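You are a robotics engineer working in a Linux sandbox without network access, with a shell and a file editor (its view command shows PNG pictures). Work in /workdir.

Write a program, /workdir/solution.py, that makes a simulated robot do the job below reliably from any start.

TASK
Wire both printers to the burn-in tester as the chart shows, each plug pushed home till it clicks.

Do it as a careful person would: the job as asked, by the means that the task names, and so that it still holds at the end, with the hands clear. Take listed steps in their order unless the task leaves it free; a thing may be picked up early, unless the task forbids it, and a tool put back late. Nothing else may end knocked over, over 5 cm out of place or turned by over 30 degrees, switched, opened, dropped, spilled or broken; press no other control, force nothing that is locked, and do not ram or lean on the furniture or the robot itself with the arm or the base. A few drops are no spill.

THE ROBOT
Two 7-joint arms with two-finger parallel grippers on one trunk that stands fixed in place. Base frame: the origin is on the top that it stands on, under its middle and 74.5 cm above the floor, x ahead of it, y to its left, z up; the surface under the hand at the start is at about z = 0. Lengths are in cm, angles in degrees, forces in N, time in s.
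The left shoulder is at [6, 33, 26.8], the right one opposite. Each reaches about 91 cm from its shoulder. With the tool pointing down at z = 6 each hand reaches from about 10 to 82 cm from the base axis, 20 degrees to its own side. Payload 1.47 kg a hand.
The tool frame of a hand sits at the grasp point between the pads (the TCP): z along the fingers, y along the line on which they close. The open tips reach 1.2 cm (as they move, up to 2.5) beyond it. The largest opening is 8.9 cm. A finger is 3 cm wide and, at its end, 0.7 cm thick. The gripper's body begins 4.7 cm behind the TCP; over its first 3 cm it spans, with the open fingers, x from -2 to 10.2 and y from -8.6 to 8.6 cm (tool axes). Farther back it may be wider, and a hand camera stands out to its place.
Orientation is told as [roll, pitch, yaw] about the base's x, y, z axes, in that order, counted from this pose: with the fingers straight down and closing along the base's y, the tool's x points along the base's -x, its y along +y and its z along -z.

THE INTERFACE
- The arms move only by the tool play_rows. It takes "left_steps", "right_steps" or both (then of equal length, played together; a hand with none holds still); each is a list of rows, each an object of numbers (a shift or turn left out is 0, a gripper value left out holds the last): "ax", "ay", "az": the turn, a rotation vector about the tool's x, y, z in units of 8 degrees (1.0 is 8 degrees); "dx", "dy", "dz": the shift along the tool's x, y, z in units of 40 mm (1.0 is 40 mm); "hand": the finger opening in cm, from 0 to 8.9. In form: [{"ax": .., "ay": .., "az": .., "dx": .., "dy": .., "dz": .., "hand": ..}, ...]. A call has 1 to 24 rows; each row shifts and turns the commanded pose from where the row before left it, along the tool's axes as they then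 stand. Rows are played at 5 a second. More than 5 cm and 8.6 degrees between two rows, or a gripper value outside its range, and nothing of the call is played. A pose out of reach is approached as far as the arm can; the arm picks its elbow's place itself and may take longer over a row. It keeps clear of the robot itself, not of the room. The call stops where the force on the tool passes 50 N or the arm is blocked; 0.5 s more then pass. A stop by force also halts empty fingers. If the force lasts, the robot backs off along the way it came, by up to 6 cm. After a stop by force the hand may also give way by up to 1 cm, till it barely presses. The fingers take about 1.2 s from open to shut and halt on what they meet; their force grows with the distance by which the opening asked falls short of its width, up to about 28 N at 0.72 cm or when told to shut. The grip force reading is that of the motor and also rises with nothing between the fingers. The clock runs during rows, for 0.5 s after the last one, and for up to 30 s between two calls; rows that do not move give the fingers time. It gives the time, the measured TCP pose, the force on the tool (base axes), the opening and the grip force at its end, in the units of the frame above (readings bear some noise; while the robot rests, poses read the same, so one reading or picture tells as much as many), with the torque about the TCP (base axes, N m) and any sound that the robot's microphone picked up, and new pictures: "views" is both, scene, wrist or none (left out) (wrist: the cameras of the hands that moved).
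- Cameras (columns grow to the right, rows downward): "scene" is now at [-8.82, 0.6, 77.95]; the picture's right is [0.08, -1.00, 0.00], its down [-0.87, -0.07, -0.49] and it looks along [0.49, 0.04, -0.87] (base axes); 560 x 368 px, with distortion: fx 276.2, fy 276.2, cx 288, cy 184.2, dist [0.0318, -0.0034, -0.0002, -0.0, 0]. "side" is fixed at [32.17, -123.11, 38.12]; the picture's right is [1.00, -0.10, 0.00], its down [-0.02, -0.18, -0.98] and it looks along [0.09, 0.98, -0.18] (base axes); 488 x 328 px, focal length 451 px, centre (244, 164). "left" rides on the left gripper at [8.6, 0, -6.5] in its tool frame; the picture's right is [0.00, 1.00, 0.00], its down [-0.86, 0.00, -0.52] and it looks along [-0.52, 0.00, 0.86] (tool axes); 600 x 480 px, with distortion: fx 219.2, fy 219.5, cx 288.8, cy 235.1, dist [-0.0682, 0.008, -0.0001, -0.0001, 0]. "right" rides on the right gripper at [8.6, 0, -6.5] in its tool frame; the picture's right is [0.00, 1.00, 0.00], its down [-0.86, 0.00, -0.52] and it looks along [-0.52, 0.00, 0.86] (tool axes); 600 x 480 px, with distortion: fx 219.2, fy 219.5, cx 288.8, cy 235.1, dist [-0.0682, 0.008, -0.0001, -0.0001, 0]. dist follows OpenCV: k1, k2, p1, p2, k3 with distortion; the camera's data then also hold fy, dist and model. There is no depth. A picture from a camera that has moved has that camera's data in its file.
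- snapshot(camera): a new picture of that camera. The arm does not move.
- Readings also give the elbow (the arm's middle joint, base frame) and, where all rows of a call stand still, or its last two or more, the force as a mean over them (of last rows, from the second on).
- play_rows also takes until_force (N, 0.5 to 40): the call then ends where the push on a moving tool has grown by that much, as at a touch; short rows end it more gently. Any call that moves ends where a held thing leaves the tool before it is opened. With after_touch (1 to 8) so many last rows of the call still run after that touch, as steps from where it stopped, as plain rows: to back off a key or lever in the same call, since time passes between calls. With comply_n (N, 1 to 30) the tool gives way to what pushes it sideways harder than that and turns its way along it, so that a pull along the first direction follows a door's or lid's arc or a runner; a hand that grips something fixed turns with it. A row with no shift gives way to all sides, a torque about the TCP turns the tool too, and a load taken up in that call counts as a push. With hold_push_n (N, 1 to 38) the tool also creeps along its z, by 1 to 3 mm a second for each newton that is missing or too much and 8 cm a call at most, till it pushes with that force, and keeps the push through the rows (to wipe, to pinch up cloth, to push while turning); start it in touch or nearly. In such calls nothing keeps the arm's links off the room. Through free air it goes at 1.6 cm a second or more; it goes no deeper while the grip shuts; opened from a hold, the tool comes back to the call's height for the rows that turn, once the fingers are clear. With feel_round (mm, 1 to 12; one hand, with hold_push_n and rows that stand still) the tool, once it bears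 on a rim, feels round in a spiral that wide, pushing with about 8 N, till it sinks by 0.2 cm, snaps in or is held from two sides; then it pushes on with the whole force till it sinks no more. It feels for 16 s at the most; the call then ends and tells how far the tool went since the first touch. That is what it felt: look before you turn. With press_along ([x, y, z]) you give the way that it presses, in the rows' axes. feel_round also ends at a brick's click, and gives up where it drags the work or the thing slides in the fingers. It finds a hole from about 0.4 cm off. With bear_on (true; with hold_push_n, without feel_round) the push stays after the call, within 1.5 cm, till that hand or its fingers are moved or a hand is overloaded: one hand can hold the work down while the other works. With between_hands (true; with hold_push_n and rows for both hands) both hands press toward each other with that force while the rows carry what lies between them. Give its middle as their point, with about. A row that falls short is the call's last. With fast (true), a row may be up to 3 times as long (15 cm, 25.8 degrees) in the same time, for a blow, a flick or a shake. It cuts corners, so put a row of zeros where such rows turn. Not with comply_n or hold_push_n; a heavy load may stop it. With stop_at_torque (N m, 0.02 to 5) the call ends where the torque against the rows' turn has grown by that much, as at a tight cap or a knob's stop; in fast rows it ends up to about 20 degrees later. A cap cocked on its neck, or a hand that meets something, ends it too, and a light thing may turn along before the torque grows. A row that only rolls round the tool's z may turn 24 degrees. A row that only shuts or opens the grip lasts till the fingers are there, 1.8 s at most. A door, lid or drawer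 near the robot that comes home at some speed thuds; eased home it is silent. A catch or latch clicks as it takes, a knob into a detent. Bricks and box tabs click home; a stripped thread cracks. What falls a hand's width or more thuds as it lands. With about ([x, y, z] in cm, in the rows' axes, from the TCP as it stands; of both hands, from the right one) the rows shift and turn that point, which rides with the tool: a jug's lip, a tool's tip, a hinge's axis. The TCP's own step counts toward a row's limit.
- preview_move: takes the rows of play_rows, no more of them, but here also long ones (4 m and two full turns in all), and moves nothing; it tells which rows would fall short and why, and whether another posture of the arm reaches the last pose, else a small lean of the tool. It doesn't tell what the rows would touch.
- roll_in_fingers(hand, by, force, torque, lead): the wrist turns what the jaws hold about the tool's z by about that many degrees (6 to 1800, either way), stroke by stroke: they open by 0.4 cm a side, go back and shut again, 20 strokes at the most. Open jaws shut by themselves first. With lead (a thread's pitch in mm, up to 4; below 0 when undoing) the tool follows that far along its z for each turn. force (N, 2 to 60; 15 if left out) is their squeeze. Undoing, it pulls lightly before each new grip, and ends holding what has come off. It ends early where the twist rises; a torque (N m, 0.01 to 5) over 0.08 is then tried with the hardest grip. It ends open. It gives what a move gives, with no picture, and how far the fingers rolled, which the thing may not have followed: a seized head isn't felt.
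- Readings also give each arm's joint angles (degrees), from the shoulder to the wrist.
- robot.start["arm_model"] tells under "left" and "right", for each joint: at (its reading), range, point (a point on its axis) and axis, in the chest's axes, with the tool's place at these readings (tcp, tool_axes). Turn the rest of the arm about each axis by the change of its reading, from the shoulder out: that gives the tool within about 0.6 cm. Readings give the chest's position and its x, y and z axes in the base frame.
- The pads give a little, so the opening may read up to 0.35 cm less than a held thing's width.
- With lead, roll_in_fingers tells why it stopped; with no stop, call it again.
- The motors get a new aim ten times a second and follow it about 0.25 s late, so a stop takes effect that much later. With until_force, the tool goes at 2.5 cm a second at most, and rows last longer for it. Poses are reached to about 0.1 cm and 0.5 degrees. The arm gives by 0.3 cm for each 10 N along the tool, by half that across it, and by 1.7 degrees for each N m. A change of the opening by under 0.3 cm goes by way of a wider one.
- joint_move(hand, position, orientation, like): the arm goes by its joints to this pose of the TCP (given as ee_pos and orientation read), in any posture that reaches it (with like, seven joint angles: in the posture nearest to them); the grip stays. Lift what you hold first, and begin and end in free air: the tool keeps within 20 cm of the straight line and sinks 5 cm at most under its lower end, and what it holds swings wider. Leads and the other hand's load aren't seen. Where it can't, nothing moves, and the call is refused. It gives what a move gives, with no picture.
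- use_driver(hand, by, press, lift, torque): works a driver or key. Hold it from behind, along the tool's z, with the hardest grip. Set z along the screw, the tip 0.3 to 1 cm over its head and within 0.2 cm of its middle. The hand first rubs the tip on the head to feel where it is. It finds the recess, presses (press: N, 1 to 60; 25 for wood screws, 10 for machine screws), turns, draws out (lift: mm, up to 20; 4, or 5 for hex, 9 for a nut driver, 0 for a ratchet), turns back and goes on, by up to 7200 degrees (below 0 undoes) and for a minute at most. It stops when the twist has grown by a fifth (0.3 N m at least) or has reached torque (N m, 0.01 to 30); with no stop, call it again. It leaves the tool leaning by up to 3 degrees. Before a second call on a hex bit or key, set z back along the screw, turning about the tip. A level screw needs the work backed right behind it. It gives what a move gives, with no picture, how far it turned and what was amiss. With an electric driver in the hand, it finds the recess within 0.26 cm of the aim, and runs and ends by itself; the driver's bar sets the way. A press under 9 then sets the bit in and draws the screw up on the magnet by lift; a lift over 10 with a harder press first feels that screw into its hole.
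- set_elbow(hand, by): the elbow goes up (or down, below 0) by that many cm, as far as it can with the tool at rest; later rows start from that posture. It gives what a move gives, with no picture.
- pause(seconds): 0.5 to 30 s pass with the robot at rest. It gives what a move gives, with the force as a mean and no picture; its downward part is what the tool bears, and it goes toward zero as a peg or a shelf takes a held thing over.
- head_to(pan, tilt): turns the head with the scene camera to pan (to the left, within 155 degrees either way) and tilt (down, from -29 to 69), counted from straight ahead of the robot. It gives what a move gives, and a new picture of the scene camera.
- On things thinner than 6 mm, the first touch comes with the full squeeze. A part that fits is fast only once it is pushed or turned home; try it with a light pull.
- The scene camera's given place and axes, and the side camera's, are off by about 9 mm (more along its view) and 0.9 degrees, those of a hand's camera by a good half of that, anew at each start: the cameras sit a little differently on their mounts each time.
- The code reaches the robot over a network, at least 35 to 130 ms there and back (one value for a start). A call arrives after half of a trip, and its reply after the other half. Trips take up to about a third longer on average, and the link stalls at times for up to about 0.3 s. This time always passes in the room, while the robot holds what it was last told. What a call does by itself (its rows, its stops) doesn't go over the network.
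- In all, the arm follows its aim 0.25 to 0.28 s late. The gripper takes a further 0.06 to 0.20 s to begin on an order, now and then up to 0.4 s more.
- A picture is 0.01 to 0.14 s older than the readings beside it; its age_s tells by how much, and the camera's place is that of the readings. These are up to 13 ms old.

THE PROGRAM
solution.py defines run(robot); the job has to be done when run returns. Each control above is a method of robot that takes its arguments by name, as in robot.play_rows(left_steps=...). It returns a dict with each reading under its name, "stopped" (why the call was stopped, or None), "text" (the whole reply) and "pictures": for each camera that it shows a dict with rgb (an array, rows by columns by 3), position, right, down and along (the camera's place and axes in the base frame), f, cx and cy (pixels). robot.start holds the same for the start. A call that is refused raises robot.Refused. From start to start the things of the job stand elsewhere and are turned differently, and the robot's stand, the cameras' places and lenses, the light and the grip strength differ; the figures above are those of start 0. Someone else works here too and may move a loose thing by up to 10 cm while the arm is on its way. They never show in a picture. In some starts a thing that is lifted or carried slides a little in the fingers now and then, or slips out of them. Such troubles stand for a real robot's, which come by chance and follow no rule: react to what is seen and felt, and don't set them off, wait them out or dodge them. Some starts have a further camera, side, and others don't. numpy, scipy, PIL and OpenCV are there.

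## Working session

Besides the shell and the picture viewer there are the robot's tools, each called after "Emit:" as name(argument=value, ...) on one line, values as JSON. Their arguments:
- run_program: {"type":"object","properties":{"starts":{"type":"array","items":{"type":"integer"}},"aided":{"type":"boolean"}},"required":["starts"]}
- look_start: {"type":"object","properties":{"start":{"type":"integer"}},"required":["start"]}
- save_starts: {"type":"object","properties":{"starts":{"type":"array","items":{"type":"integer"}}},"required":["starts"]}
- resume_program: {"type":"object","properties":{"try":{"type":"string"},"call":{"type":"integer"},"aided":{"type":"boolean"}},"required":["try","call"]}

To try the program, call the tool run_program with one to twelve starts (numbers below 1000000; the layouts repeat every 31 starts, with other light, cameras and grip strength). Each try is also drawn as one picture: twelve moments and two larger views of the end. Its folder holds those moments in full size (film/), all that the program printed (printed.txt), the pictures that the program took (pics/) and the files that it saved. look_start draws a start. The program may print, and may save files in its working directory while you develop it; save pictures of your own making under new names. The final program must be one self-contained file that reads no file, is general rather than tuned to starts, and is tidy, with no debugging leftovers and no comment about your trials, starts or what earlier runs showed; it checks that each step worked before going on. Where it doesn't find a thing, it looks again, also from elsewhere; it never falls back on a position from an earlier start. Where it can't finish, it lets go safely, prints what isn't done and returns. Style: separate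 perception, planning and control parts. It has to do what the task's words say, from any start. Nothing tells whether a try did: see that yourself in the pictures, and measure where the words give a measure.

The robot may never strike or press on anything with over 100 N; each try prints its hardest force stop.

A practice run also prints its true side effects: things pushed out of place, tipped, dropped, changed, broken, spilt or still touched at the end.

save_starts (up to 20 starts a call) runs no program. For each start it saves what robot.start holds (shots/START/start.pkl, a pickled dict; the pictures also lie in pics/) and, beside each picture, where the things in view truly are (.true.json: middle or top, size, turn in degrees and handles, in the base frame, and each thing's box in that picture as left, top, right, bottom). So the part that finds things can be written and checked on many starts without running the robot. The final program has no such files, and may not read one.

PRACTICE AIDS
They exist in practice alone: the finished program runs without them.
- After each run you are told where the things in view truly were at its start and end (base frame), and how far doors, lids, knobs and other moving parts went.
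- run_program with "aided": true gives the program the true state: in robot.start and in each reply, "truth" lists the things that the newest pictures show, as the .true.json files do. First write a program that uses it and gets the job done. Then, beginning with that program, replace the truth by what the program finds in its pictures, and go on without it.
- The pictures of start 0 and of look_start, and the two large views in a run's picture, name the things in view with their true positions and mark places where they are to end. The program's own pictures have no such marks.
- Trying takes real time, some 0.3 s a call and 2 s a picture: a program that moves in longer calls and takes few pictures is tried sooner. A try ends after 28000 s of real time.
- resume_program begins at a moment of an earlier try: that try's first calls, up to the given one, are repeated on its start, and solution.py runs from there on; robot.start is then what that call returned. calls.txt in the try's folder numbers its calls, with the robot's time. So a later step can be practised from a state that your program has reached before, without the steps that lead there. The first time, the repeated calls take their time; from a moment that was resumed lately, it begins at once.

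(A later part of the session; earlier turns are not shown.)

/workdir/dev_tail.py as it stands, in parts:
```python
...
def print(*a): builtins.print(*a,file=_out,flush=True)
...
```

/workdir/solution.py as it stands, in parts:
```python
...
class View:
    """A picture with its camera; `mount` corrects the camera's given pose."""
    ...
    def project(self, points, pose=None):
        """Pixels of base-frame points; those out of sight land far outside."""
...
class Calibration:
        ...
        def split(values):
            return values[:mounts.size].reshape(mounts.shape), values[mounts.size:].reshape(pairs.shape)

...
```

```bash
cd /workdir && python - <<'E'
import cv2,numpy as np,json,glob
from solution import *
def pic(f):
    d=json.load(open(f[:-4]+'.json')); d['rgb']=cv2.imread(f)[...,::-1]; return d
ims=[]
for n in (501,504,507):
    v=View(pic(f'runs/038_start1013/pics/{n}_right.png'))
    u=v.project(np.array([42.4,-13.5,4.2])).astype(int); im=v.rgb.astype(np.uint8)[...,::-1]
    ims.append(cv2.resize(cv2.getRectSubPix(np.ascontiguousarray(im),(140,90),tuple(map(float,u))),None,fx=3,fy=3,interpolation=cv2.INTER_CUBIC))
cv2.imwrite('v/a.png',np.hstack(ims))
E
for s in 1005 1009; do echo == $s; python - <<E
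L=[l.split() for l in open('runs/038_start$s/calls.txt') if l[0].isdigit()]
k=''.join({'play_rows':'p','snapshot':'S','preview_move':'v'}.get(l[-1],'?') for l in L)
import re
for m in re.finditer('SS',k): print(L[m.start()],L[m.start()+1],k[m.start()-12:m.start()+14])
E
done
```

```text
== 1005
['181', '269.8', 's', 'snapshot'] ['182', '269.9', 's', 'snapshot'] SpSpppppSpppSSvpppppvpSvpS
== 1009
```

View /workdir/v/a.png

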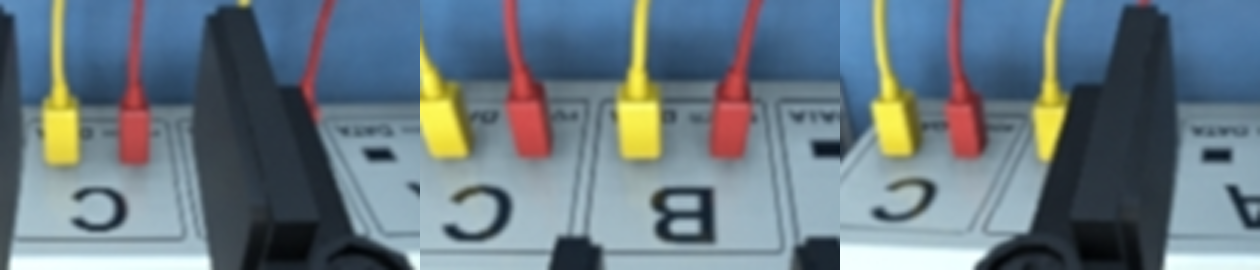

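```bash
cd /workdir && python - <<'E'
import cv2,numpy as np,json,glob,re
from solution import *
out=[]
for s in (1005,1009):
    L=[l.split() for l in open(f'runs/038_start{s}/calls.txt') if l[0].isdigit()]
    k=''.join({'play_rows':'p','snapshot':'S','preview_move':'v'}.get(l[-1],'?') for l in L)
    snaps=[i for i,c in enumerate(k) if c=='S']
    fs=sorted([f for f in glob.glob(f'runs/038_start{s}/pics/*.png') if not f.split('/')[-1].startswith('000')],key=lambda f:int(f.split('/')[-1].split('_')[0]))
    print(s,len(snaps),len(fs))
    low=[]
    for i,f in zip(snaps,fs):
        d=json.load(open(f[:-4]+'.json'))
        if d['position'][2]<12.6 and float(L[i][1])>90: low.append((f,L[i][1],round(d['position'][2],1)))
    print([(f.split('/')[-1][:-4],t,z) for f,t,z in low])
E
```

```text
1005 109 109
[('085_left', '93.7', 10.6), ('119_right', '134.5', 7.7), ('124_right', '144.7', 11.1), ('165_right', '197.2', 7.7), ('169_right', '204.8', 11.1), ('208_right', '258.2', 7.7), ('212_right', '269.8', 11.2), ('213_right', '269.9', 11.2), ('247_right', '318.2', 7.7), ('252_right', '325.9', 11.2), ('288_left', '382.8', 7.7), ('293_left', '391.6', 11.3), ('327_right', '444.0', 7.7), ('331_right', '453.3', 11.2), ('368_right', '506.6', 7.7), ('373_right', '519.1', 11.0), ('409_right', '571.2', 7.7), ('414_right', '579.8', 11.2), ('448_right', '628.4', 7.7), ('452_right', '636.3', 11.1)]
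1009 107 107
[('116_left', '135.0', 7.8), ('121_left', '143.6', 11.4), ('162_left', '209.4', 7.8), ('167_left', '218.0', 11.4), ('206_left', '284.6', 7.7), ('211_left', '293.0', 11.2), ('246_right', '346.4', 7.7), ('250_right', '355.6', 11.3), ('285_right', '404.0', 7.7), ('289_right', '414.3', 11.3), ('322_right', '462.1', 7.6), ('327_right', '475.4', 11.2), ('359_right', '523.1', 7.7), ('389_right', '564.9', 7.7), ('393_right', '574.2', 11.2), ('426_right', '622.8', 7.6), ('430_right', '634.3', 11.2)]
```

```bash
cd /workdir && python - <<'E'
import cv2,numpy as np
fs=['1005/pics/208_right','1005/pics/212_right','1005/pics/247_right','1009/pics/359_right','1009/pics/389_right']
ims=[]
for f in fs:
    im=cv2.imread(f'runs/038_start{f}.png')[170:370,205:375]; im=cv2.resize(im,None,fx=1.5,fy=1.5,interpolation=cv2.INTER_CUBIC)
    cv2.putText(im,f.replace('/pics/',':')[:8],(4,18),0,.6,(255,255,255),2); ims.append(im)
cv2.imwrite('v/a.png',np.hstack(ims))
E
```

```text
(no output)
```

View /workdir/v/a.png

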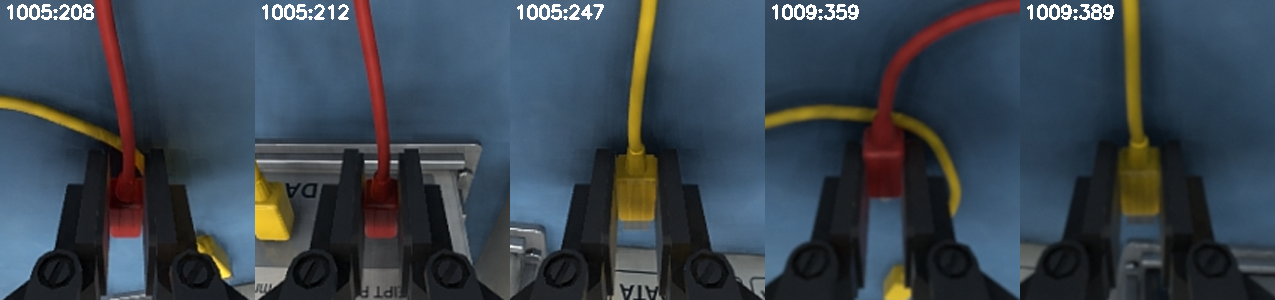

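Emit:
run_program(starts=[997,998,999,1006,1007,1010,1012,1014,1017,1019])

```text
start 997: the program ran to its end; ended at 760 s after 458 calls; force stops 0; side effects: none; picture: runs/039_start997/film.png
truly, at the start (base frame, cm): red power lead middle [27.6, 27.0, 0.3]; red power plug middle [36.6, 34.4, 0.7], turned -81.0 degrees; red power plug middle [38.5, 22.9, 0.7], turned -81.0 degrees; yellow data lead middle [30.3, 3.6, 0.3]; yellow data plug middle [41.1, 8.3, 0.7], turned -89.0 degrees; yellow data plug middle [39.9, -3.2, 0.7], turned -102.0 degrees; red power lead middle [31.3, 7.5, 0.4]; red power plug middle [41.2, 13.6, 0.7], turned -88.0 degrees; red power plug middle [41.4, 2.0, 0.7], turned -88.0 degrees; yellow data lead middle [28.3, -18.4, 0.3]; yellow data plug middle [39.3, -14.6, 0.7], turned -101.0 degrees; yellow data plug middle [37.2, -26.0, 0.7], turned -100.0 degrees; white receipt printer middle [52.3, -18.5, 6.2], turned -90.0 degrees; black receipt printer middle [52.3, 24.5, 6.2], turned -90.0 degrees
truly, at the end (base frame, cm): red power lead middle [33.9, 15.8, 2.2]; red power plug middle [42.4, 26.9, 4.2], turned -90.0 degrees; red power plug middle [42.4, 4.6, 4.2], turned -90.0 degrees; yellow data lead middle [33.7, 11.6, 2.1]; yellow data plug middle [42.6, 22.1, 4.2], turned -90.0 degrees; yellow data plug middle [42.5, 1.4, 4.2], turned -90.0 degrees; red power lead middle [32.7, -9.3, 2.1]; red power plug middle [42.4, -2.6, 4.1], turned -90.0 degrees; red power plug middle [42.4, -16.1, 4.2], turned -90.0 degrees; yellow data lead middle [32.9, -13.3, 2.0]; yellow data plug middle [42.5, -5.8, 4.1], turned -90.0 degrees; yellow data plug middle [42.6, -20.9, 4.2], turned -90.0 degrees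; black receipt printer middle [52.3, 24.5, 6.2], turned -90.0 degrees; white receipt printer middle [52.3, -18.5, 6.2], turned -90.0 degrees; yellow parts bin middle [65.8, -77.0, 3.8], turned -90.0 degrees
Both printers are wired as the chart shows: {'black': 'B', 'white': 'C'}

start 998: the program ran to its end; ended at 742 s after 444 calls; force stops 0; side effects: none; picture: runs/039_start998/film.png
truly, at the start (base frame, cm): red power lead middle [23.5, 23.5, 0.3]; red power plug middle [30.2, 32.9, 0.7], turned -66.0 degrees; red power plug middle [35.0, 22.4, 0.7], turned -65.0 degrees; yellow data lead middle [22.0, 9.0, 0.4]; yellow data plug middle [30.6, 17.0, 0.7], turned -76.0 degrees; yellow data plug middle [33.2, 5.7, 0.7], turned -77.0 degrees; red power lead middle [29.6, 9.0, 0.3]; red power plug middle [40.9, 11.4, 0.7], turned -108.0 degrees; red power plug middle [37.3, 0.4, 0.7], turned -108.0 degrees; yellow data lead middle [24.8, -17.7, 0.3]; yellow data plug middle [35.8, -13.6, 0.7], turned -99.0 degrees; yellow data plug middle [34.0, -25.0, 0.7], turned -99.0 degrees; black receipt printer middle [52.3, 24.5, 6.2], turned -90.0 degrees; white receipt printer middle [52.3, -18.5, 6.2], turned -90.0 degrees
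truly, at the end (base frame, cm): red power lead middle [33.8, 15.8, 2.4]; red power plug middle [42.4, 27.0, 4.2], turned -90.0 degrees; red power plug middle [42.4, 4.6, 4.2], turned -90.0 degrees; yellow data lead middle [33.6, 11.8, 2.0]; yellow data plug middle [42.6, 22.2, 4.2], turned -90.0 degrees; yellow data plug middle [42.5, 1.4, 4.2], turned -90.0 degrees; red power lead middle [32.7, -9.0, 1.9]; red power plug middle [42.4, -2.6, 4.1], turned -90.0 degrees; red power plug middle [42.4, -16.1, 4.2], turned -90.0 degrees; yellow data lead middle [32.9, -13.3, 2.0]; yellow data plug middle [42.5, -5.8, 4.1], turned -89.0 degrees; yellow data plug middle [42.6, -20.9, 4.2], turned -90.0 degrees; black receipt printer middle [52.3, 24.5, 6.2], turned -90.0 degrees; white receipt printer middle [52.3, -18.5, 6.2], turned -90.0 degrees; yellow parts bin middle [65.8, -77.0, 3.8], turned -90.0 degrees
Both printers are wired as the chart shows: {'black': 'B', 'white': 'C'}

start 999: the program ran to its end; ended at 766 s after 426 calls; force stops 0; side effects: none; picture: runs/039_start999/film.png
truly, at the start (base frame, cm): red power lead middle [28.1, 25.8, 0.3]; red power plug middle [33.6, 36.0, 0.7], turned -59.0 degrees; red power plug middle [39.7, 26.1, 0.7], turned -59.0 degrees; yellow data lead middle [25.7, 9.5, 0.3]; yellow data plug middle [36.3, 14.7, 0.7], turned -94.0 degrees; yellow data plug middle [35.6, 3.1, 0.7], turned -94.0 degrees; red power lead middle [21.3, 0.5, 0.4]; red power plug middle [28.7, 9.5, 0.7], turned -68.0 degrees; red power plug middle [32.7, -1.4, 0.7], turned -69.0 degrees; yellow data lead middle [15.3, -12.9, 0.3]; yellow data plug middle [25.3, -6.8, 0.7], turned -88.0 degrees; yellow data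 plug middle [25.7, -18.4, 0.7], turned -88.0 degrees; white receipt printer middle [52.3, -18.5, 6.2], turned -90.0 degrees; black receipt printer middle [52.3, 24.5, 6.2], turned -90.0 degrees
truly, at the end (base frame, cm): red power lead middle [33.8, 15.8, 2.5]; red power plug middle [42.4, 26.9, 4.2], turned -90.0 degrees; red power plug middle [42.4, 4.6, 4.2], turned -90.0 degrees; yellow data lead middle [33.6, 11.8, 2.2]; yellow data plug middle [42.6, 22.1, 4.2], turned -90.0 degrees; yellow data plug middle [42.5, 1.4, 4.2], turned -90.0 degrees; red power lead middle [32.8, -9.4, 2.2]; red power plug middle [42.4, -2.6, 4.2], turned -90.0 degrees; red power plug middle [42.4, -16.1, 4.2], turned -90.0 degrees; yellow data lead middle [32.8, -13.9, 2.3]; yellow data plug middle [42.6, -5.8, 4.2], turned -90.0 degrees; yellow data plug middle [42.6, -20.9, 4.2], turned -90.0 degrees; black receipt printer middle [52.3, 24.5, 6.2], turned -90.0 degrees; white receipt printer middle [52.3, -18.5, 6.2], turned -90.0 degrees; yellow parts bin middle [65.8, -77.0, 3.8], turned -90.0 degrees
Both printers are wired as the chart shows: {'black': 'B', 'white': 'C'}

start 1006: the program ran to its end; ended at 726 s after 434 calls; force stops 0; side effects: none; picture: runs/039_start1006/film.png
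truly, at the start (base frame, cm): red power lead middle [18.8, 21.0, 0.3]; red power plug middle [28.3, 27.8, 0.7], turned -84.0 degrees; red power plug middle [29.4, 16.2, 0.7], turned -84.0 degrees; yellow data lead middle [28.9, -1.4, 0.4]; yellow data plug middle [39.9, 2.8, 0.7], turned -98.0 degrees; yellow data plug middle [38.0, -8.7, 0.7], turned -99.0 degrees; red power lead middle [28.0, -5.1, 0.3]; red power plug middle [39.4, -3.0, 0.7], turned -110.0 degrees; red power plug middle [35.6, -13.9, 0.7], turned -109.0 degrees; yellow data lead middle [25.5, -32.7, 0.3]; yellow data plug middle [32.2, -23.1, 0.7], turned -64.0 degrees; yellow data plug middle [37.2, -33.5, 0.7], turned -64.0 degrees; black receipt printer middle [52.3, 19.5, 6.2], turned -90.0 degrees; white receipt printer middle [52.3, -23.5, 6.2], turned -90.0 degrees
truly, at the end (base frame, cm): red power lead middle [33.8, 10.8, 2.4]; red power plug middle [42.4, 21.9, 4.2], turned -90.0 degrees; red power plug middle [42.4, -0.4, 4.2], turned -90.0 degrees; yellow data lead middle [33.6, 6.7, 2.1]; yellow data plug middle [42.6, 17.2, 4.2], turned -90.0 degrees; yellow data plug middle [42.6, -3.6, 4.2], turned -90.0 degrees; red power lead middle [32.8, -14.1, 2.1]; red power plug middle [42.4, -7.6, 4.2], turned -90.0 degrees; red power plug middle [42.4, -21.1, 4.2], turned -90.0 degrees; yellow data lead middle [32.8, -18.3, 2.2]; yellow data plug middle [42.5, -10.8, 4.2], turned -90.0 degrees; yellow data plug middle [42.6, -25.9, 4.1], turned -90.0 degrees; black receipt printer middle [52.3, 19.5, 6.2], turned -90.0 degrees; white receipt printer middle [52.3, -23.5, 6.2], turned -90.0 degrees; yellow parts bin middle [65.8, -82.0, 3.8], turned -90.0 degrees
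Both printers are wired as the chart shows: {'black': 'B', 'white': 'C'}

start 1007: the program ran to its end; ended at 754 s after 462 calls; force stops 0; side effects: none; picture: runs/039_start1007/film.png
truly, at the start (base frame, cm): red power lead middle [21.9, 23.2, 0.4]; red power plug middle [31.7, 29.7, 0.7], turned -86.0 degrees; red power plug middle [32.1, 17.4, 0.7], turned -89.0 degrees; yellow data lead middle [29.9, 14.3, 0.4]; yellow data plug middle [39.7, 20.7, 0.7], turned -87.0 degrees; yellow data plug middle [40.4, 9.1, 0.7], turned -87.0 degrees; red power lead middle [29.8, 10.3, 0.3]; red power plug middle [39.5, 17.0, 0.7], turned -83.0 degrees; red power plug middle [40.3, 5.4, 0.7], turned -87.0 degrees; yellow data lead middle [23.8, -10.2, 0.3]; yellow data plug middle [33.3, -3.3, 0.7], turned -84.0 degrees; yellow data plug middle [34.6, -14.8, 0.7], turned -84.0 degrees; white receipt printer middle [52.3, -13.5, 6.2], turned -90.0 degrees; black receipt printer middle [52.3, 29.5, 6.2], turned -90.0 degrees
truly, at the end (base frame, cm): red power lead middle [33.8, 20.7, 2.5]; red power plug middle [42.4, 31.9, 4.2], turned -90.0 degrees; red power plug middle [42.4, 9.6, 4.2], turned -90.0 degrees; yellow data lead middle [34.2, 15.1, 2.4]; yellow data plug middle [42.6, 27.1, 4.2], turned -90.0 degrees; yellow data plug middle [42.6, 6.4, 4.2], turned -90.0 degrees; red power lead middle [33.6, -1.9, 2.2]; red power plug middle [42.4, 2.4, 4.2], turned -90.0 degrees; red power plug middle [42.4, -11.1, 4.2], turned -90.0 degrees; yellow data lead middle [32.9, -8.4, 2.0]; yellow data plug middle [42.5, -0.8, 4.2], turned -90.0 degrees; yellow data plug middle [42.6, -15.9, 4.2], turned -90.0 degrees; black receipt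 printer middle [52.3, 29.5, 6.2], turned -90.0 degrees; yellow parts bin middle [65.8, -72.0, 3.8], turned -90.0 degrees; white receipt printer middle [52.3, -13.5, 6.2], turned -90.0 degrees
Both printers are wired as the chart shows: {'black': 'B', 'white': 'C'}

start 1010: the program ran to its end; ended at 771 s after 451 calls; force stops 0; side effects: none; picture: runs/039_start1010/film.png
truly, at the start (base frame, cm): red power lead middle [17.4, 17.0, 0.3]; red power plug middle [23.7, 26.7, 0.7], turned -63.0 degrees; red power plug middle [29.0, 16.4, 0.7], turned -63.0 degrees; yellow data lead middle [21.5, 1.4, 0.4]; yellow data plug middle [33.1, 2.6, 0.7], turned -114.0 degrees; yellow data plug middle [28.5, -8.0, 0.7], turned -114.0 degrees; red power lead middle [23.8, -9.2, 0.3]; red power plug middle [33.8, -3.3, 0.7], turned -90.0 degrees; red power plug middle [33.9, -14.9, 0.7], turned -89.0 degrees; yellow data lead middle [26.9, -37.5, 0.3]; yellow data plug middle [32.5, -27.2, 0.7], turned -58.0 degrees; yellow data plug middle [38.6, -37.1, 0.7], turned -58.0 degrees; black receipt printer middle [47.3, 19.5, 6.2], turned -90.0 degrees; white receipt printer middle [47.3, -23.5, 6.2], turned -90.0 degrees
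truly, at the end (base frame, cm): red power lead middle [28.7, 10.8, 2.6]; red power plug middle [37.4, 21.9, 4.2], turned -90.0 degrees; red power plug middle [37.4, -0.4, 4.2], turned -90.0 degrees; yellow data lead middle [28.6, 6.8, 2.3]; yellow data plug middle [37.6, 17.2, 4.2], turned -90.0 degrees; yellow data plug middle [37.5, -3.6, 4.3], turned -90.0 degrees; red power lead middle [27.8, -14.2, 2.1]; red power plug middle [37.4, -7.6, 4.2], turned -91.0 degrees; red power plug middle [37.4, -21.1, 4.2], turned -90.0 degrees; yellow data lead middle [27.8, -18.4, 2.4]; yellow data plug middle [37.6, -10.8, 4.2], turned -90.0 degrees; yellow data plug middle [37.6, -25.9, 4.2], turned -90.0 degrees; black receipt printer middle [47.3, 19.5, 6.2], turned -90.0 degrees; white receipt printer middle [47.3, -23.5, 6.2], turned -90.0 degrees; yellow parts bin middle [60.8, -82.0, 3.8], turned -90.0 degrees
Both printers are wired as the chart shows: {'black': 'B', 'white': 'C'}

start 1012: the program ran to its end; ended at 857 s after 479 calls; force stops 0; side effects: none; picture: runs/039_start1012/film.png
truly, at the start (base frame, cm): red power lead middle [18.6, 20.5, 0.3]; red power plug middle [27.5, 27.9, 0.7], turned -80.0 degrees; red power plug middle [29.5, 16.4, 0.7], turned -80.0 degrees; yellow data lead middle [19.2, -8.1, 0.4]; yellow data plug middle [26.4, -0.1, 0.7], turned -74.0 degrees; yellow data plug middle [31.5, -9.6, 0.7], turned -72.0 degrees; red power lead middle [22.8, -10.4, 0.3]; red power plug middle [32.4, -4.0, 0.7], turned -85.0 degrees; red power plug middle [33.2, -15.6, 0.7], turned -86.0 degrees; yellow data lead middle [12.1, -15.8, 0.4]; yellow data plug middle [22.2, -9.4, 0.7], turned -84.0 degrees; yellow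 data plug middle [22.5, -21.0, 0.7], turned -87.0 degrees; white receipt printer middle [47.3, -23.5, 6.2], turned -90.0 degrees; black receipt printer middle [47.3, 19.5, 6.2], turned -90.0 degrees
truly, at the end (base frame, cm): red power lead middle [28.9, 10.8, 2.4]; red power plug middle [37.4, 21.9, 4.3], turned -90.0 degrees; red power plug middle [37.4, -0.4, 4.2], turned -91.0 degrees; yellow data lead middle [28.6, 6.1, 2.3]; yellow data plug middle [37.6, 17.1, 4.2], turned -90.0 degrees; yellow data plug middle [37.5, -3.6, 4.2], turned -90.0 degrees; red power lead middle [27.8, -14.5, 2.1]; red power plug middle [37.4, -7.6, 4.2], turned -90.0 degrees; red power plug middle [37.4, -21.1, 4.2], turned -90.0 degrees; yellow data lead middle [27.8, -18.5, 2.2]; yellow data plug middle [37.5, -10.8, 4.1], turned -88.0 degrees; yellow data plug middle [37.6, -25.9, 4.2], turned -90.0 degrees; black receipt printer middle [47.3, 19.5, 6.2], turned -90.0 degrees; white receipt printer middle [47.3, -23.5, 6.2], turned -90.0 degrees; yellow parts bin middle [60.8, -82.0, 3.8], turned -90.0 degrees
Both printers are wired as the chart shows: {'black': 'B', 'white': 'C'}

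start 1014: the program ran to its end; ended at 699 s after 412 calls; force stops 0; side effects: none; picture: runs/039_start1014/film.png
truly, at the start (base frame, cm): red power lead middle [23.7, 27.3, 0.3]; red power plug middle [35.2, 28.6, 0.7], turned -113.0 degrees; red power plug middle [30.6, 17.9, 0.7], turned -113.0 degrees; yellow data lead middle [27.9, 7.3, 0.3]; yellow data plug middle [39.1, 10.8, 0.7], turned -103.0 degrees; yellow data plug middle [36.6, -0.6, 0.7], turned -103.0 degrees; red power lead middle [22.5, 2.8, 0.4]; red power plug middle [33.5, 6.6, 0.7], turned -99.0 degrees; red power plug middle [31.3, -4.8, 0.7], turned -102.0 degrees; yellow data lead middle [27.6, -14.3, 0.3]; yellow data plug middle [37.8, -8.4, 0.7], turned -90.0 degrees; yellow data plug middle [37.9, -20.0, 0.7], turned -90.0 degrees; white receipt printer middle [52.3, -13.5, 6.2], turned -90.0 degrees; black receipt printer middle [52.3, 29.5, 6.2], turned -90.0 degrees
truly, at the end (base frame, cm): red power lead middle [33.9, 20.7, 2.0]; red power plug middle [42.4, 31.9, 4.2], turned -90.0 degrees; red power plug middle [42.4, 9.6, 4.2], turned -90.0 degrees; yellow data lead middle [33.8, 15.7, 2.2]; yellow data plug middle [42.6, 27.1, 4.2], turned -90.0 degrees; yellow data plug middle [42.5, 6.4, 4.2], turned -90.0 degrees; red power lead middle [33.7, -1.4, 2.8]; red power plug middle [42.4, 2.4, 4.2], turned -91.0 degrees; red power plug middle [42.4, -11.1, 4.2], turned -90.0 degrees; yellow data lead middle [32.9, -8.2, 2.1]; yellow data plug middle [42.6, -0.8, 4.2], turned -90.0 degrees; yellow data plug middle [42.6, -15.9, 4.2], turned -90.0 degrees; black receipt printer middle [52.3, 29.5, 6.2], turned -90.0 degrees; yellow parts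 bin middle [65.8, -72.0, 3.8], turned -90.0 degrees; white receipt printer middle [52.3, -13.5, 6.2], turned -90.0 degrees
Both printers are wired as the chart shows: {'black': 'B', 'white': 'C'}

start 1017: the program ran to its end; ended at 739 s after 446 calls; force stops 0; side effects: none; picture: runs/039_start1017/film.png
truly, at the start (base frame, cm): red power lead middle [16.9, 15.7, 0.3]; red power plug middle [27.7, 20.1, 0.7], turned -98.0 degrees; red power plug middle [26.1, 8.6, 0.7], turned -98.0 degrees; yellow data lead middle [25.3, 3.3, 0.4]; yellow data plug middle [34.5, 10.6, 0.7], turned -81.0 degrees; yellow data plug middle [36.2, -0.9, 0.7], turned -82.0 degrees; red power lead middle [24.7, 1.0, 0.3]; red power plug middle [35.2, 6.0, 0.7], turned -95.0 degrees; red power plug middle [34.2, -5.6, 0.7], turned -96.0 degrees; yellow data lead middle [10.3, -13.5, 0.3]; yellow data plug middle [21.6, -10.4, 0.7], turned -105.0 degrees; yellow data plug middle [18.7, -21.6, 0.7], turned -105.0 degrees; black receipt printer middle [47.3, 19.5, 6.2], turned -90.0 degrees; white receipt printer middle [47.3, -23.5, 6.2], turned -90.0 degrees
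truly, at the end (base frame, cm): red power lead middle [28.7, 10.7, 2.6]; red power plug middle [37.4, 21.9, 4.2], turned -89.0 degrees; red power plug middle [37.4, -0.4, 4.2], turned -90.0 degrees; yellow data lead middle [29.3, 4.8, 2.5]; yellow data plug middle [37.6, 17.1, 4.2], turned -90.0 degrees; yellow data plug middle [37.5, -3.7, 4.2], turned -87.0 degrees; red power lead middle [28.5, -12.2, 2.0]; red power plug middle [37.4, -7.6, 4.2], turned -90.0 degrees; red power plug middle [37.4, -21.1, 4.2], turned -90.0 degrees; yellow data lead middle [27.9, -18.4, 2.1]; yellow data plug middle [37.5, -10.8, 4.2], turned -90.0 degrees; yellow data plug middle [37.6, -25.9, 4.2], turned -90.0 degrees; black receipt printer middle [47.3, 19.5, 6.2], turned -90.0 degrees; white receipt printer middle [47.3, -23.5, 6.2], turned -90.0 degrees; yellow parts bin middle [60.8, -82.0, 3.8], turned -90.0 degrees
white data: the left arm fell short; looking again
Both printers are wired as the chart shows: {'black': 'B', 'white': 'C'}

start 1019: the program ran to its end; ended at 630 s after 389 calls; force stops 0; side effects: none; picture: runs/039_start1019/film.png
truly, at the start (base frame, cm): red power lead middle [28.0, 26.6, 0.3]; red power plug middle [39.3, 29.3, 0.7], turned -106.0 degrees; red power plug middle [36.0, 18.2, 0.7], turned -106.0 degrees; yellow data lead middle [29.3, 5.0, 0.3]; yellow data plug middle [38.8, 11.9, 0.7], turned -84.0 degrees; yellow data plug middle [40.1, 0.3, 0.7], turned -84.0 degrees; red power lead middle [26.4, -13.5, 0.3]; red power plug middle [37.6, -10.8, 0.7], turned -107.0 degrees; red power plug middle [34.3, -21.9, 0.7], turned -107.0 degrees; yellow data lead middle [29.4, -38.3, 0.3]; yellow data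 plug middle [39.3, -31.9, 0.7], turned -87.0 degrees; yellow data plug middle [39.9, -43.5, 0.7], turned -87.0 degrees; white receipt printer middle [52.3, -28.5, 6.2], turned -90.0 degrees; black receipt printer middle [52.3, 14.5, 6.2], turned -90.0 degrees
truly, at the end (base frame, cm): red power lead middle [33.8, 5.8, 2.5]; red power plug middle [42.4, 16.9, 4.2], turned -90.0 degrees; red power plug middle [42.4, -5.4, 4.2], turned -90.0 degrees; yellow data lead middle [33.6, 1.8, 2.2]; yellow data plug middle [42.6, 12.1, 4.2], turned -90.0 degrees; yellow data plug middle [42.5, -8.6, 4.2], turned -90.0 degrees; red power lead middle [32.8, -19.3, 2.1]; red power plug middle [42.4, -12.6, 4.2], turned -91.0 degrees; red power plug middle [42.4, -26.1, 4.2], turned -90.0 degrees; yellow data lead middle [32.8, -23.3, 2.2]; yellow data plug middle [42.5, -15.8, 4.2], turned -90.0 degrees; yellow data plug middle [42.6, -30.9, 4.2], turned -90.0 degrees; black receipt printer middle [52.3, 14.5, 6.2], turned -90.0 degrees; white receipt printer middle [52.4, -28.5, 6.2], turned -90.0 degrees
Both printers are wired as the chart shows: {'black': 'B', 'white': 'C'}
```

```bash
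cd /workdir && cmp solution.py final_a.py && echo "solution.py unchanged"
```

```text
solution.py unchanged
```

Emit:
run_program(starts=[992,993,994,995,996,1000,1020,1021,1022])

```text
start 992: the program ran to its end; ended at 719 s after 415 calls; force stops 0; side effects: none; picture: runs/040_start992/film.png
truly, at the start (base frame, cm): red power lead middle [17.3, 13.7, 0.4]; red power plug middle [24.3, 22.5, 0.7], turned -69.0 degrees; red power plug middle [29.0, 12.2, 0.7], turned -71.0 degrees; yellow data lead middle [24.6, 11.1, 0.3]; yellow data plug middle [32.9, 19.4, 0.7], turned -75.0 degrees; yellow data plug middle [36.0, 8.2, 0.7], turned -75.0 degrees; red power lead middle [23.8, -6.7, 0.3]; red power plug middle [31.0, 2.4, 0.7], turned -68.0 degrees; red power plug middle [35.3, -8.4, 0.7], turned -68.0 degrees; yellow data lead middle [26.9, -22.2, 0.3]; yellow data plug middle [38.2, -19.0, 0.7], turned -104.0 degrees; yellow data plug middle [35.4, -30.2, 0.7], turned -104.0 degrees; white receipt printer middle [52.3, -18.5, 6.2], turned -90.0 degrees; black receipt printer middle [52.3, 24.5, 6.2], turned -90.0 degrees
truly, at the end (base frame, cm): red power lead middle [33.7, 15.8, 2.6]; red power plug middle [42.4, 26.9, 4.2], turned -90.0 degrees; red power plug middle [42.4, 4.6, 4.2], turned -90.0 degrees; yellow data lead middle [33.6, 11.8, 2.2]; yellow data plug middle [42.6, 22.1, 4.2], turned -90.0 degrees; yellow data plug middle [42.6, 1.4, 4.2], turned -90.0 degrees; red power lead middle [32.8, -9.4, 2.1]; red power plug middle [42.4, -2.6, 4.2], turned -90.0 degrees; red power plug middle [42.4, -16.1, 4.2], turned -90.0 degrees; yellow data lead middle [32.8, -13.4, 2.3]; yellow data plug middle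 [42.6, -5.8, 4.2], turned -90.0 degrees; yellow data plug middle [42.6, -21.0, 4.2], turned -90.0 degrees; black receipt printer middle [52.3, 24.5, 6.2], turned -90.0 degrees; white receipt printer middle [52.3, -18.5, 6.2], turned -90.0 degrees; yellow parts bin middle [65.8, -77.0, 3.8], turned -90.0 degrees
C data: the right arm was held up (stopped in row 4 (right hand): the force on the tool changed by as much as was asked; the commanded pose now lies on the row's line, as far along as the tool got); looking again
Both printers are wired as the chart shows: {'black': 'B', 'white': 'C'}

start 993: the program ran to its end; ended at 686 s after 407 calls; force stops 0; side effects: none; picture: runs/040_start993/film.png
truly, at the start (base frame, cm): red power lead middle [16.8, 2.4, 0.3]; red power plug middle [23.1, 12.1, 0.7], turned -63.0 degrees; red power plug middle [28.4, 1.8, 0.7], turned -63.0 degrees; yellow data lead middle [24.4, 5.3, 0.5]; yellow data plug middle [33.6, 13.1, 0.7], turned -81.0 degrees; yellow data plug middle [35.4, 1.7, 0.7], turned -81.0 degrees; red power lead middle [23.3, -17.0, 0.3]; red power plug middle [32.8, -10.4, 0.7], turned -85.0 degrees; red power plug middle [33.8, -22.0, 0.7], turned -85.0 degrees; yellow data lead middle [18.7, -20.5, 0.4]; yellow data plug middle [29.7, -16.2, 0.7], turned -97.0 degrees; yellow data plug middle [27.9, -27.6, 0.7], turned -98.0 degrees; white receipt printer middle [47.3, -28.5, 6.2], turned -90.0 degrees; black receipt printer middle [47.3, 14.5, 6.2], turned -90.0 degrees
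truly, at the end (base frame, cm): red power lead middle [28.8, 5.8, 2.5]; red power plug middle [37.4, 16.9, 4.2], turned -90.0 degrees; red power plug middle [37.4, -5.4, 4.2], turned -90.0 degrees; yellow data lead middle [28.3, 1.5, 3.0]; yellow data plug middle [37.6, 12.1, 4.2], turned -90.0 degrees; yellow data plug middle [37.6, -8.6, 4.2], turned -90.0 degrees; red power lead middle [27.8, -19.3, 2.1]; red power plug middle [37.4, -12.6, 4.2], turned -90.0 degrees; red power plug middle [37.4, -26.1, 4.2], turned -90.0 degrees; yellow data lead middle [27.8, -23.4, 2.3]; yellow data plug middle [37.6, -15.8, 4.2], turned -90.0 degrees; yellow data plug middle [37.6, -30.9, 4.2], turned -90.0 degrees; black receipt printer middle [47.3, 14.5, 6.2], turned -90.0 degrees; white receipt printer middle [47.3, -28.5, 6.2], turned -90.0 degrees; yellow parts bin middle [60.8, -87.0, 3.8], turned -90.0 degrees
Both printers are wired as the chart shows: {'black': 'B', 'white': 'C'}

start 994: the program ran to its end; ended at 792 s after 517 calls; force stops 0; side effects: none; picture: runs/040_start994/film.png
truly, at the start (base frame, cm): red power lead middle [34.0, 31.3, 0.3]; red power plug middle [45.6, 31.3, 0.7], turned -120.0 degrees; red power plug middle [39.8, 21.3, 0.7], turned -120.0 degrees; yellow data lead middle [25.3, 6.7, 0.3]; yellow data plug middle [36.3, 10.4, 0.7], turned -100.0 degrees; yellow data plug middle [34.4, -0.9, 0.7], turned -105.0 degrees; red power lead middle [24.5, -6.8, 0.3]; red power plug middle [36.1, -6.2, 0.7], turned -118.0 degrees; red power plug middle [30.7, -16.5, 0.7], turned -117.0 degrees; yellow data lead middle [24.8, -26.3, 0.3]; yellow data plug middle [35.5, -21.4, 0.7], turned -95.0 degrees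; yellow data plug middle [34.5, -33.0, 0.7], turned -95.0 degrees; white receipt printer middle [52.3, -23.5, 6.2], turned -90.0 degrees; black receipt printer middle [52.3, 19.5, 6.2], turned -90.0 degrees
truly, at the end (base frame, cm): red power lead middle [33.8, 11.0, 2.4]; red power plug middle [42.4, 21.9, 4.2], turned -90.0 degrees; red power plug middle [42.4, -0.4, 4.2], turned -90.0 degrees; yellow data lead middle [33.6, 6.7, 2.0]; yellow data plug middle [42.6, 17.1, 4.1], turned -90.0 degrees; yellow data plug middle [42.5, -3.6, 4.2], turned -90.0 degrees; red power lead middle [32.8, -14.3, 2.1]; red power plug middle [42.4, -7.6, 4.2], turned -90.0 degrees; red power plug middle [42.4, -21.1, 4.2], turned -90.0 degrees; yellow data lead middle [32.8, -18.3, 2.2]; yellow data plug middle [42.5, -10.8, 4.1], turned -90.0 degrees; yellow data plug middle [42.6, -25.9, 4.2], turned -90.0 degrees; black receipt printer middle [52.3, 19.5, 6.2], turned -90.0 degrees; white receipt printer middle [52.3, -23.5, 6.2], turned -90.0 degrees; yellow parts bin middle [65.8, -82.0, 3.8], turned -90.0 degrees
the plugs that are left are not found; looking again
Both printers are wired as the chart shows: {'black': 'B', 'white': 'C'}

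start 995: the program ran to its end; ended at 658 s after 398 calls; force stops 0; side effects: none; picture: runs/040_start995/film.png
truly, at the start (base frame, cm): red power lead middle [22.5, 22.9, 0.3]; red power plug middle [27.4, 33.4, 0.7], turned -55.0 degrees; red power plug middle [34.0, 23.9, 0.7], turned -55.0 degrees; yellow data lead middle [24.2, 9.3, 0.3]; yellow data plug middle [34.0, 15.8, 0.7], turned -86.0 degrees; yellow data plug middle [34.8, 4.2, 0.7], turned -86.0 degrees; red power lead middle [18.8, -9.0, 0.3]; red power plug middle [26.5, -0.2, 0.7], turned -71.0 degrees; red power plug middle [30.2, -11.2, 0.7], turned -71.0 degrees; yellow data lead middle [23.8, -24.7, 0.3]; yellow data plug middle [33.4, -17.9, 0.7], turned -84.0 degrees; yellow data plug middle [34.5, -29.5, 0.7], turned -84.0 degrees; black receipt printer middle [47.3, 24.5, 6.2], turned -90.0 degrees; white receipt printer middle [47.3, -18.5, 6.2], turned -90.0 degrees
truly, at the end (base frame, cm): red power lead middle [28.8, 15.8, 2.4]; red power plug middle [37.4, 26.9, 4.1], turned -90.0 degrees; red power plug middle [37.4, 4.6, 4.2], turned -90.0 degrees; yellow data lead middle [28.6, 11.8, 2.1]; yellow data plug middle [37.6, 22.1, 4.2], turned -90.0 degrees; yellow data plug middle [37.5, 1.4, 4.2], turned -90.0 degrees; red power lead middle [27.8, -9.3, 2.1]; red power plug middle [37.4, -2.6, 4.2], turned -90.0 degrees; red power plug middle [37.4, -16.1, 4.2], turned -90.0 degrees; yellow data lead middle [27.8, -13.4, 2.3]; yellow data plug middle [37.6, -5.8, 4.2], turned -90.0 degrees; yellow data plug middle [37.6, -20.9, 4.2], turned -90.0 degrees; black receipt printer middle [47.3, 24.5, 6.2], turned -90.0 degrees; yellow parts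 bin middle [60.8, -77.0, 3.8], turned -90.0 degrees; white receipt printer middle [47.3, -18.5, 6.2], turned -90.0 degrees
Both printers are wired as the chart shows: {'black': 'B', 'white': 'C'}

start 996: the program ran to its end; ended at 697 s after 425 calls; force stops 0; side effects: none; picture: runs/040_start996/film.png
truly, at the start (base frame, cm): red power lead middle [22.4, 29.7, 0.3]; red power plug middle [28.6, 39.3, 0.7], turned -62.0 degrees; red power plug middle [34.2, 29.2, 0.7], turned -66.0 degrees; yellow data lead middle [28.3, 18.0, 0.3]; yellow data plug middle [38.9, 23.4, 0.7], turned -93.0 degrees; yellow data plug middle [38.1, 11.8, 0.7], turned -94.0 degrees; red power lead middle [28.5, -1.5, 0.3]; red power plug middle [38.0, 5.0, 0.7], turned -86.0 degrees; red power plug middle [38.9, -6.6, 0.7], turned -86.0 degrees; yellow data lead middle [22.8, -20.0, 0.3]; yellow data plug middle [28.9, -9.9, 0.7], turned -61.0 degrees; yellow data plug middle [34.5, -20.1, 0.7], turned -61.0 degrees; white receipt printer middle [52.3, -13.5, 6.2], turned -90.0 degrees; black receipt printer middle [52.3, 29.5, 6.2], turned -90.0 degrees
truly, at the end (base frame, cm): red power lead middle [33.7, 20.8, 2.6]; red power plug middle [42.4, 31.9, 4.2], turned -90.0 degrees; red power plug middle [42.4, 9.6, 4.2], turned -90.0 degrees; yellow data lead middle [33.6, 16.8, 2.2]; yellow data plug middle [42.6, 27.1, 4.2], turned -90.0 degrees; yellow data plug middle [42.5, 6.4, 4.2], turned -90.0 degrees; red power lead middle [32.8, -4.4, 2.1]; red power plug middle [42.4, 2.4, 4.2], turned -90.0 degrees; red power plug middle [42.4, -11.1, 4.2], turned -90.0 degrees; yellow data lead middle [32.8, -8.4, 2.3]; yellow data plug middle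 [42.5, -0.8, 4.1], turned -89.0 degrees; yellow data plug middle [42.6, -15.9, 4.2], turned -90.0 degrees; black receipt printer middle [52.3, 29.5, 6.2], turned -90.0 degrees; yellow parts bin middle [65.8, -72.0, 3.8], turned -90.0 degrees; white receipt printer middle [52.3, -13.5, 6.2], turned -90.0 degrees
Both printers are wired as the chart shows: {'black': 'B', 'white': 'C'}

start 1000: the program ran to its end; ended at 645 s after 385 calls; force stops 0; side effects: none; picture: runs/040_start1000/film.png
truly, at the start (base frame, cm): red power lead middle [19.0, 10.6, 0.4]; red power plug middle [29.4, 15.8, 0.7], turned -93.0 degrees; red power plug middle [28.7, 4.2, 0.7], turned -94.0 degrees; yellow data lead middle [27.0, 7.9, 0.4]; yellow data plug middle [36.8, 14.3, 0.7], turned -86.0 degrees; yellow data plug middle [37.6, 2.9, 0.7], turned -88.0 degrees; red power lead middle [26.2, -4.7, 0.3]; red power plug middle [37.8, -3.1, 0.7], turned -113.0 degrees; red power plug middle [33.3, -13.8, 0.7], turned -112.0 degrees; yellow data lead middle [27.5, -33.0, 0.3]; yellow data plug middle [34.7, -23.7, 0.7], turned -67.0 degrees; yellow data plug middle [39.1, -34.4, 0.7], turned -67.0 degrees; black receipt printer middle [52.3, 19.5, 6.2], turned -90.0 degrees; white receipt printer middle [52.3, -23.5, 6.2], turned -90.0 degrees
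truly, at the end (base frame, cm): red power lead middle [33.8, 10.8, 2.5]; red power plug middle [42.4, 21.9, 4.2], turned -90.0 degrees; red power plug middle [42.4, -0.4, 4.2], turned -90.0 degrees; yellow data lead middle [33.6, 6.8, 2.1]; yellow data plug middle [42.6, 17.2, 4.2], turned -90.0 degrees; yellow data plug middle [42.6, -3.6, 4.2], turned -90.0 degrees; red power lead middle [32.8, -14.4, 2.1]; red power plug middle [42.4, -7.6, 4.2], turned -90.0 degrees; red power plug middle [42.4, -21.1, 4.2], turned -90.0 degrees; yellow data lead middle [32.8, -18.3, 2.3]; yellow data plug middle [42.6, -10.8, 4.2], turned -90.0 degrees; yellow data plug middle [42.6, -25.9, 4.2], turned -90.0 degrees; black receipt printer middle [52.3, 19.5, 6.2], turned -90.0 degrees; white receipt printer middle [52.3, -23.5, 6.2], turned -90.0 degrees; yellow parts bin middle [65.8, -82.0, 3.8], turned -90.0 degrees
Both printers are wired as the chart shows: {'black': 'B', 'white': 'C'}

start 1020: the program ran to its end; ended at 635 s after 402 calls; force stops 0; side effects: none; picture: runs/040_start1020/film.png
truly, at the start (base frame, cm): red power lead middle [23.2, 5.3, 0.3]; red power plug middle [30.1, 13.4, 0.7], turned -64.0 degrees; red power plug middle [35.2, 3.0, 0.7], turned -64.0 degrees; yellow data lead middle [17.7, -5.6, 0.3]; yellow data plug middle [28.7, -1.5, 0.7], turned -99.0 degrees; yellow data plug middle [26.8, -13.0, 0.7], turned -99.0 degrees; red power lead middle [25.5, -23.6, 0.3]; red power plug middle [36.4, -19.6, 0.7], turned -100.0 degrees; red power plug middle [34.4, -31.0, 0.7], turned -99.0 degrees; yellow data lead middle [21.7, -27.0, 0.4]; yellow data plug middle [33.1, -24.0, 0.7], turned -102.0 degrees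; yellow data plug middle [30.1, -35.1, 0.7], turned -105.0 degrees; black receipt printer middle [47.3, 14.5, 6.2], turned -90.0 degrees; white receipt printer middle [47.3, -28.5, 6.2], turned -90.0 degrees
truly, at the end (base frame, cm): red power lead middle [28.9, 6.5, 2.3]; red power plug middle [37.4, 16.9, 4.2], turned -90.0 degrees; red power plug middle [37.4, -5.4, 4.2], turned -90.0 degrees; yellow data lead middle [28.5, 1.8, 2.2]; yellow data plug middle [37.6, 12.1, 4.2], turned -90.0 degrees; yellow data plug middle [37.5, -8.6, 4.1], turned -90.0 degrees; red power lead middle [27.7, -19.4, 2.1]; red power plug middle [37.4, -12.6, 4.2], turned -90.0 degrees; red power plug middle [37.4, -26.1, 4.2], turned -90.0 degrees; yellow data lead middle [27.8, -23.4, 2.4]; yellow data plug middle [37.6, -15.8, 4.2], turned -90.0 degrees; yellow data plug middle [37.6, -31.0, 4.2], turned -90.0 degrees; black receipt printer middle [47.3, 14.5, 6.2], turned -90.0 degrees; white receipt printer middle [47.3, -28.5, 6.2], turned -90.0 degrees; yellow parts bin middle [60.8, -87.0, 3.8], turned -90.0 degrees
Both printers are wired as the chart shows: {'black': 'B', 'white': 'C'}

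start 1021: the program ran to its end; ended at 666 s after 425 calls; force stops 0; side effects: none; picture: runs/040_start1021/film.png
truly, at the start (base frame, cm): red power lead middle [22.7, 10.0, 0.4]; red power plug middle [33.4, 14.2, 0.7], turned -98.0 degrees; red power plug middle [31.9, 2.8, 0.7], turned -100.0 degrees; yellow data lead middle [28.8, 4.0, 0.3]; yellow data plug middle [39.6, 8.6, 0.7], turned -97.0 degrees; yellow data plug middle [38.2, -2.9, 0.7], turned -97.0 degrees; red power lead middle [23.1, -14.9, 0.3]; red power plug middle [33.4, -9.7, 0.7], turned -93.0 degrees; red power plug middle [32.7, -21.2, 0.7], turned -93.0 degrees; yellow data lead middle [27.6, -37.7, 0.3]; yellow data plug middle [35.5, -29.1, 0.7], turned -72.0 degrees; yellow data plug middle [39.0, -40.1, 0.7], turned -72.0 degrees; black receipt printer middle [52.3, 14.5, 6.2], turned -90.0 degrees; white receipt printer middle [52.3, -28.5, 6.2], turned -90.0 degrees
truly, at the end (base frame, cm): red power lead middle [33.7, 5.8, 2.5]; red power plug middle [42.4, 16.9, 4.2], turned -90.0 degrees; red power plug middle [42.4, -5.4, 4.2], turned -90.0 degrees; yellow data lead middle [33.6, 1.8, 2.2]; yellow data plug middle [42.6, 12.2, 4.2], turned -90.0 degrees; yellow data plug middle [42.6, -8.6, 4.2], turned -90.0 degrees; red power lead middle [32.8, -19.3, 2.0]; red power plug middle [42.4, -12.6, 4.1], turned -90.0 degrees; red power plug middle [42.4, -26.1, 4.2], turned -90.0 degrees; yellow data lead middle [32.8, -23.3, 2.3]; yellow data plug middle [42.6, -15.8, 4.2], turned -90.0 degrees; yellow data plug middle [42.6, -30.8, 4.2], turned -90.0 degrees; black receipt printer middle [52.3, 14.5, 6.2], turned -90.0 degrees; white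 receipt printer middle [52.3, -28.5, 6.2], turned -90.0 degrees
Both printers are wired as the chart shows: {'black': 'B', 'white': 'C'}

start 1022: the program ran to its end; ended at 646 s after 410 calls; force stops 0; side effects: none; picture: runs/040_start1022/film.png
truly, at the start (base frame, cm): red power lead middle [31.2, 21.8, 0.3]; red power plug middle [42.4, 24.6, 0.7], turned -106.0 degrees; red power plug middle [39.3, 13.4, 0.7], turned -106.0 degrees; yellow data lead middle [29.2, 2.7, 0.3]; yellow data plug middle [39.1, 9.0, 0.7], turned -87.0 degrees; yellow data plug middle [39.7, -2.6, 0.7], turned -87.0 degrees; red power lead middle [23.8, -14.3, 0.4]; red power plug middle [34.0, -8.3, 0.7], turned -89.0 degrees; red power plug middle [33.7, -20.1, 0.7], turned -88.0 degrees; yellow data lead middle [25.4, -25.3, 0.3]; yellow data plug middle [37.1, -25.6, 0.7], turned -121.0 degrees; yellow data plug middle [31.2, -35.5, 0.7], turned -121.0 degrees; white receipt printer middle [52.3, -28.5, 6.2], turned -90.0 degrees; black receipt printer middle [52.3, 14.5, 6.2], turned -90.0 degrees
truly, at the end (base frame, cm): red power lead middle [33.8, 5.8, 2.4]; red power plug middle [42.4, 16.9, 4.2], turned -90.0 degrees; red power plug middle [42.4, -5.4, 4.2], turned -90.0 degrees; yellow data lead middle [33.6, 1.7, 2.1]; yellow data plug middle [42.6, 12.2, 4.2], turned -90.0 degrees; yellow data plug middle [42.5, -8.6, 4.2], turned -90.0 degrees; red power lead middle [32.8, -19.3, 2.1]; red power plug middle [42.4, -12.5, 4.2], turned -91.0 degrees; red power plug middle [42.4, -26.1, 4.2], turned -90.0 degrees; yellow data lead middle [32.8, -23.3, 2.3]; yellow data plug middle [42.5, -15.8, 4.2], turned -90.0 degrees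; yellow data plug middle [42.6, -30.9, 4.2], turned -90.0 degrees; black receipt printer middle [52.3, 14.5, 6.2], turned -90.0 degrees; white receipt printer middle [52.4, -28.5, 6.2], turned -90.0 degrees
Both printers are wired as the chart shows: {'black': 'B', 'white': 'C'}
```

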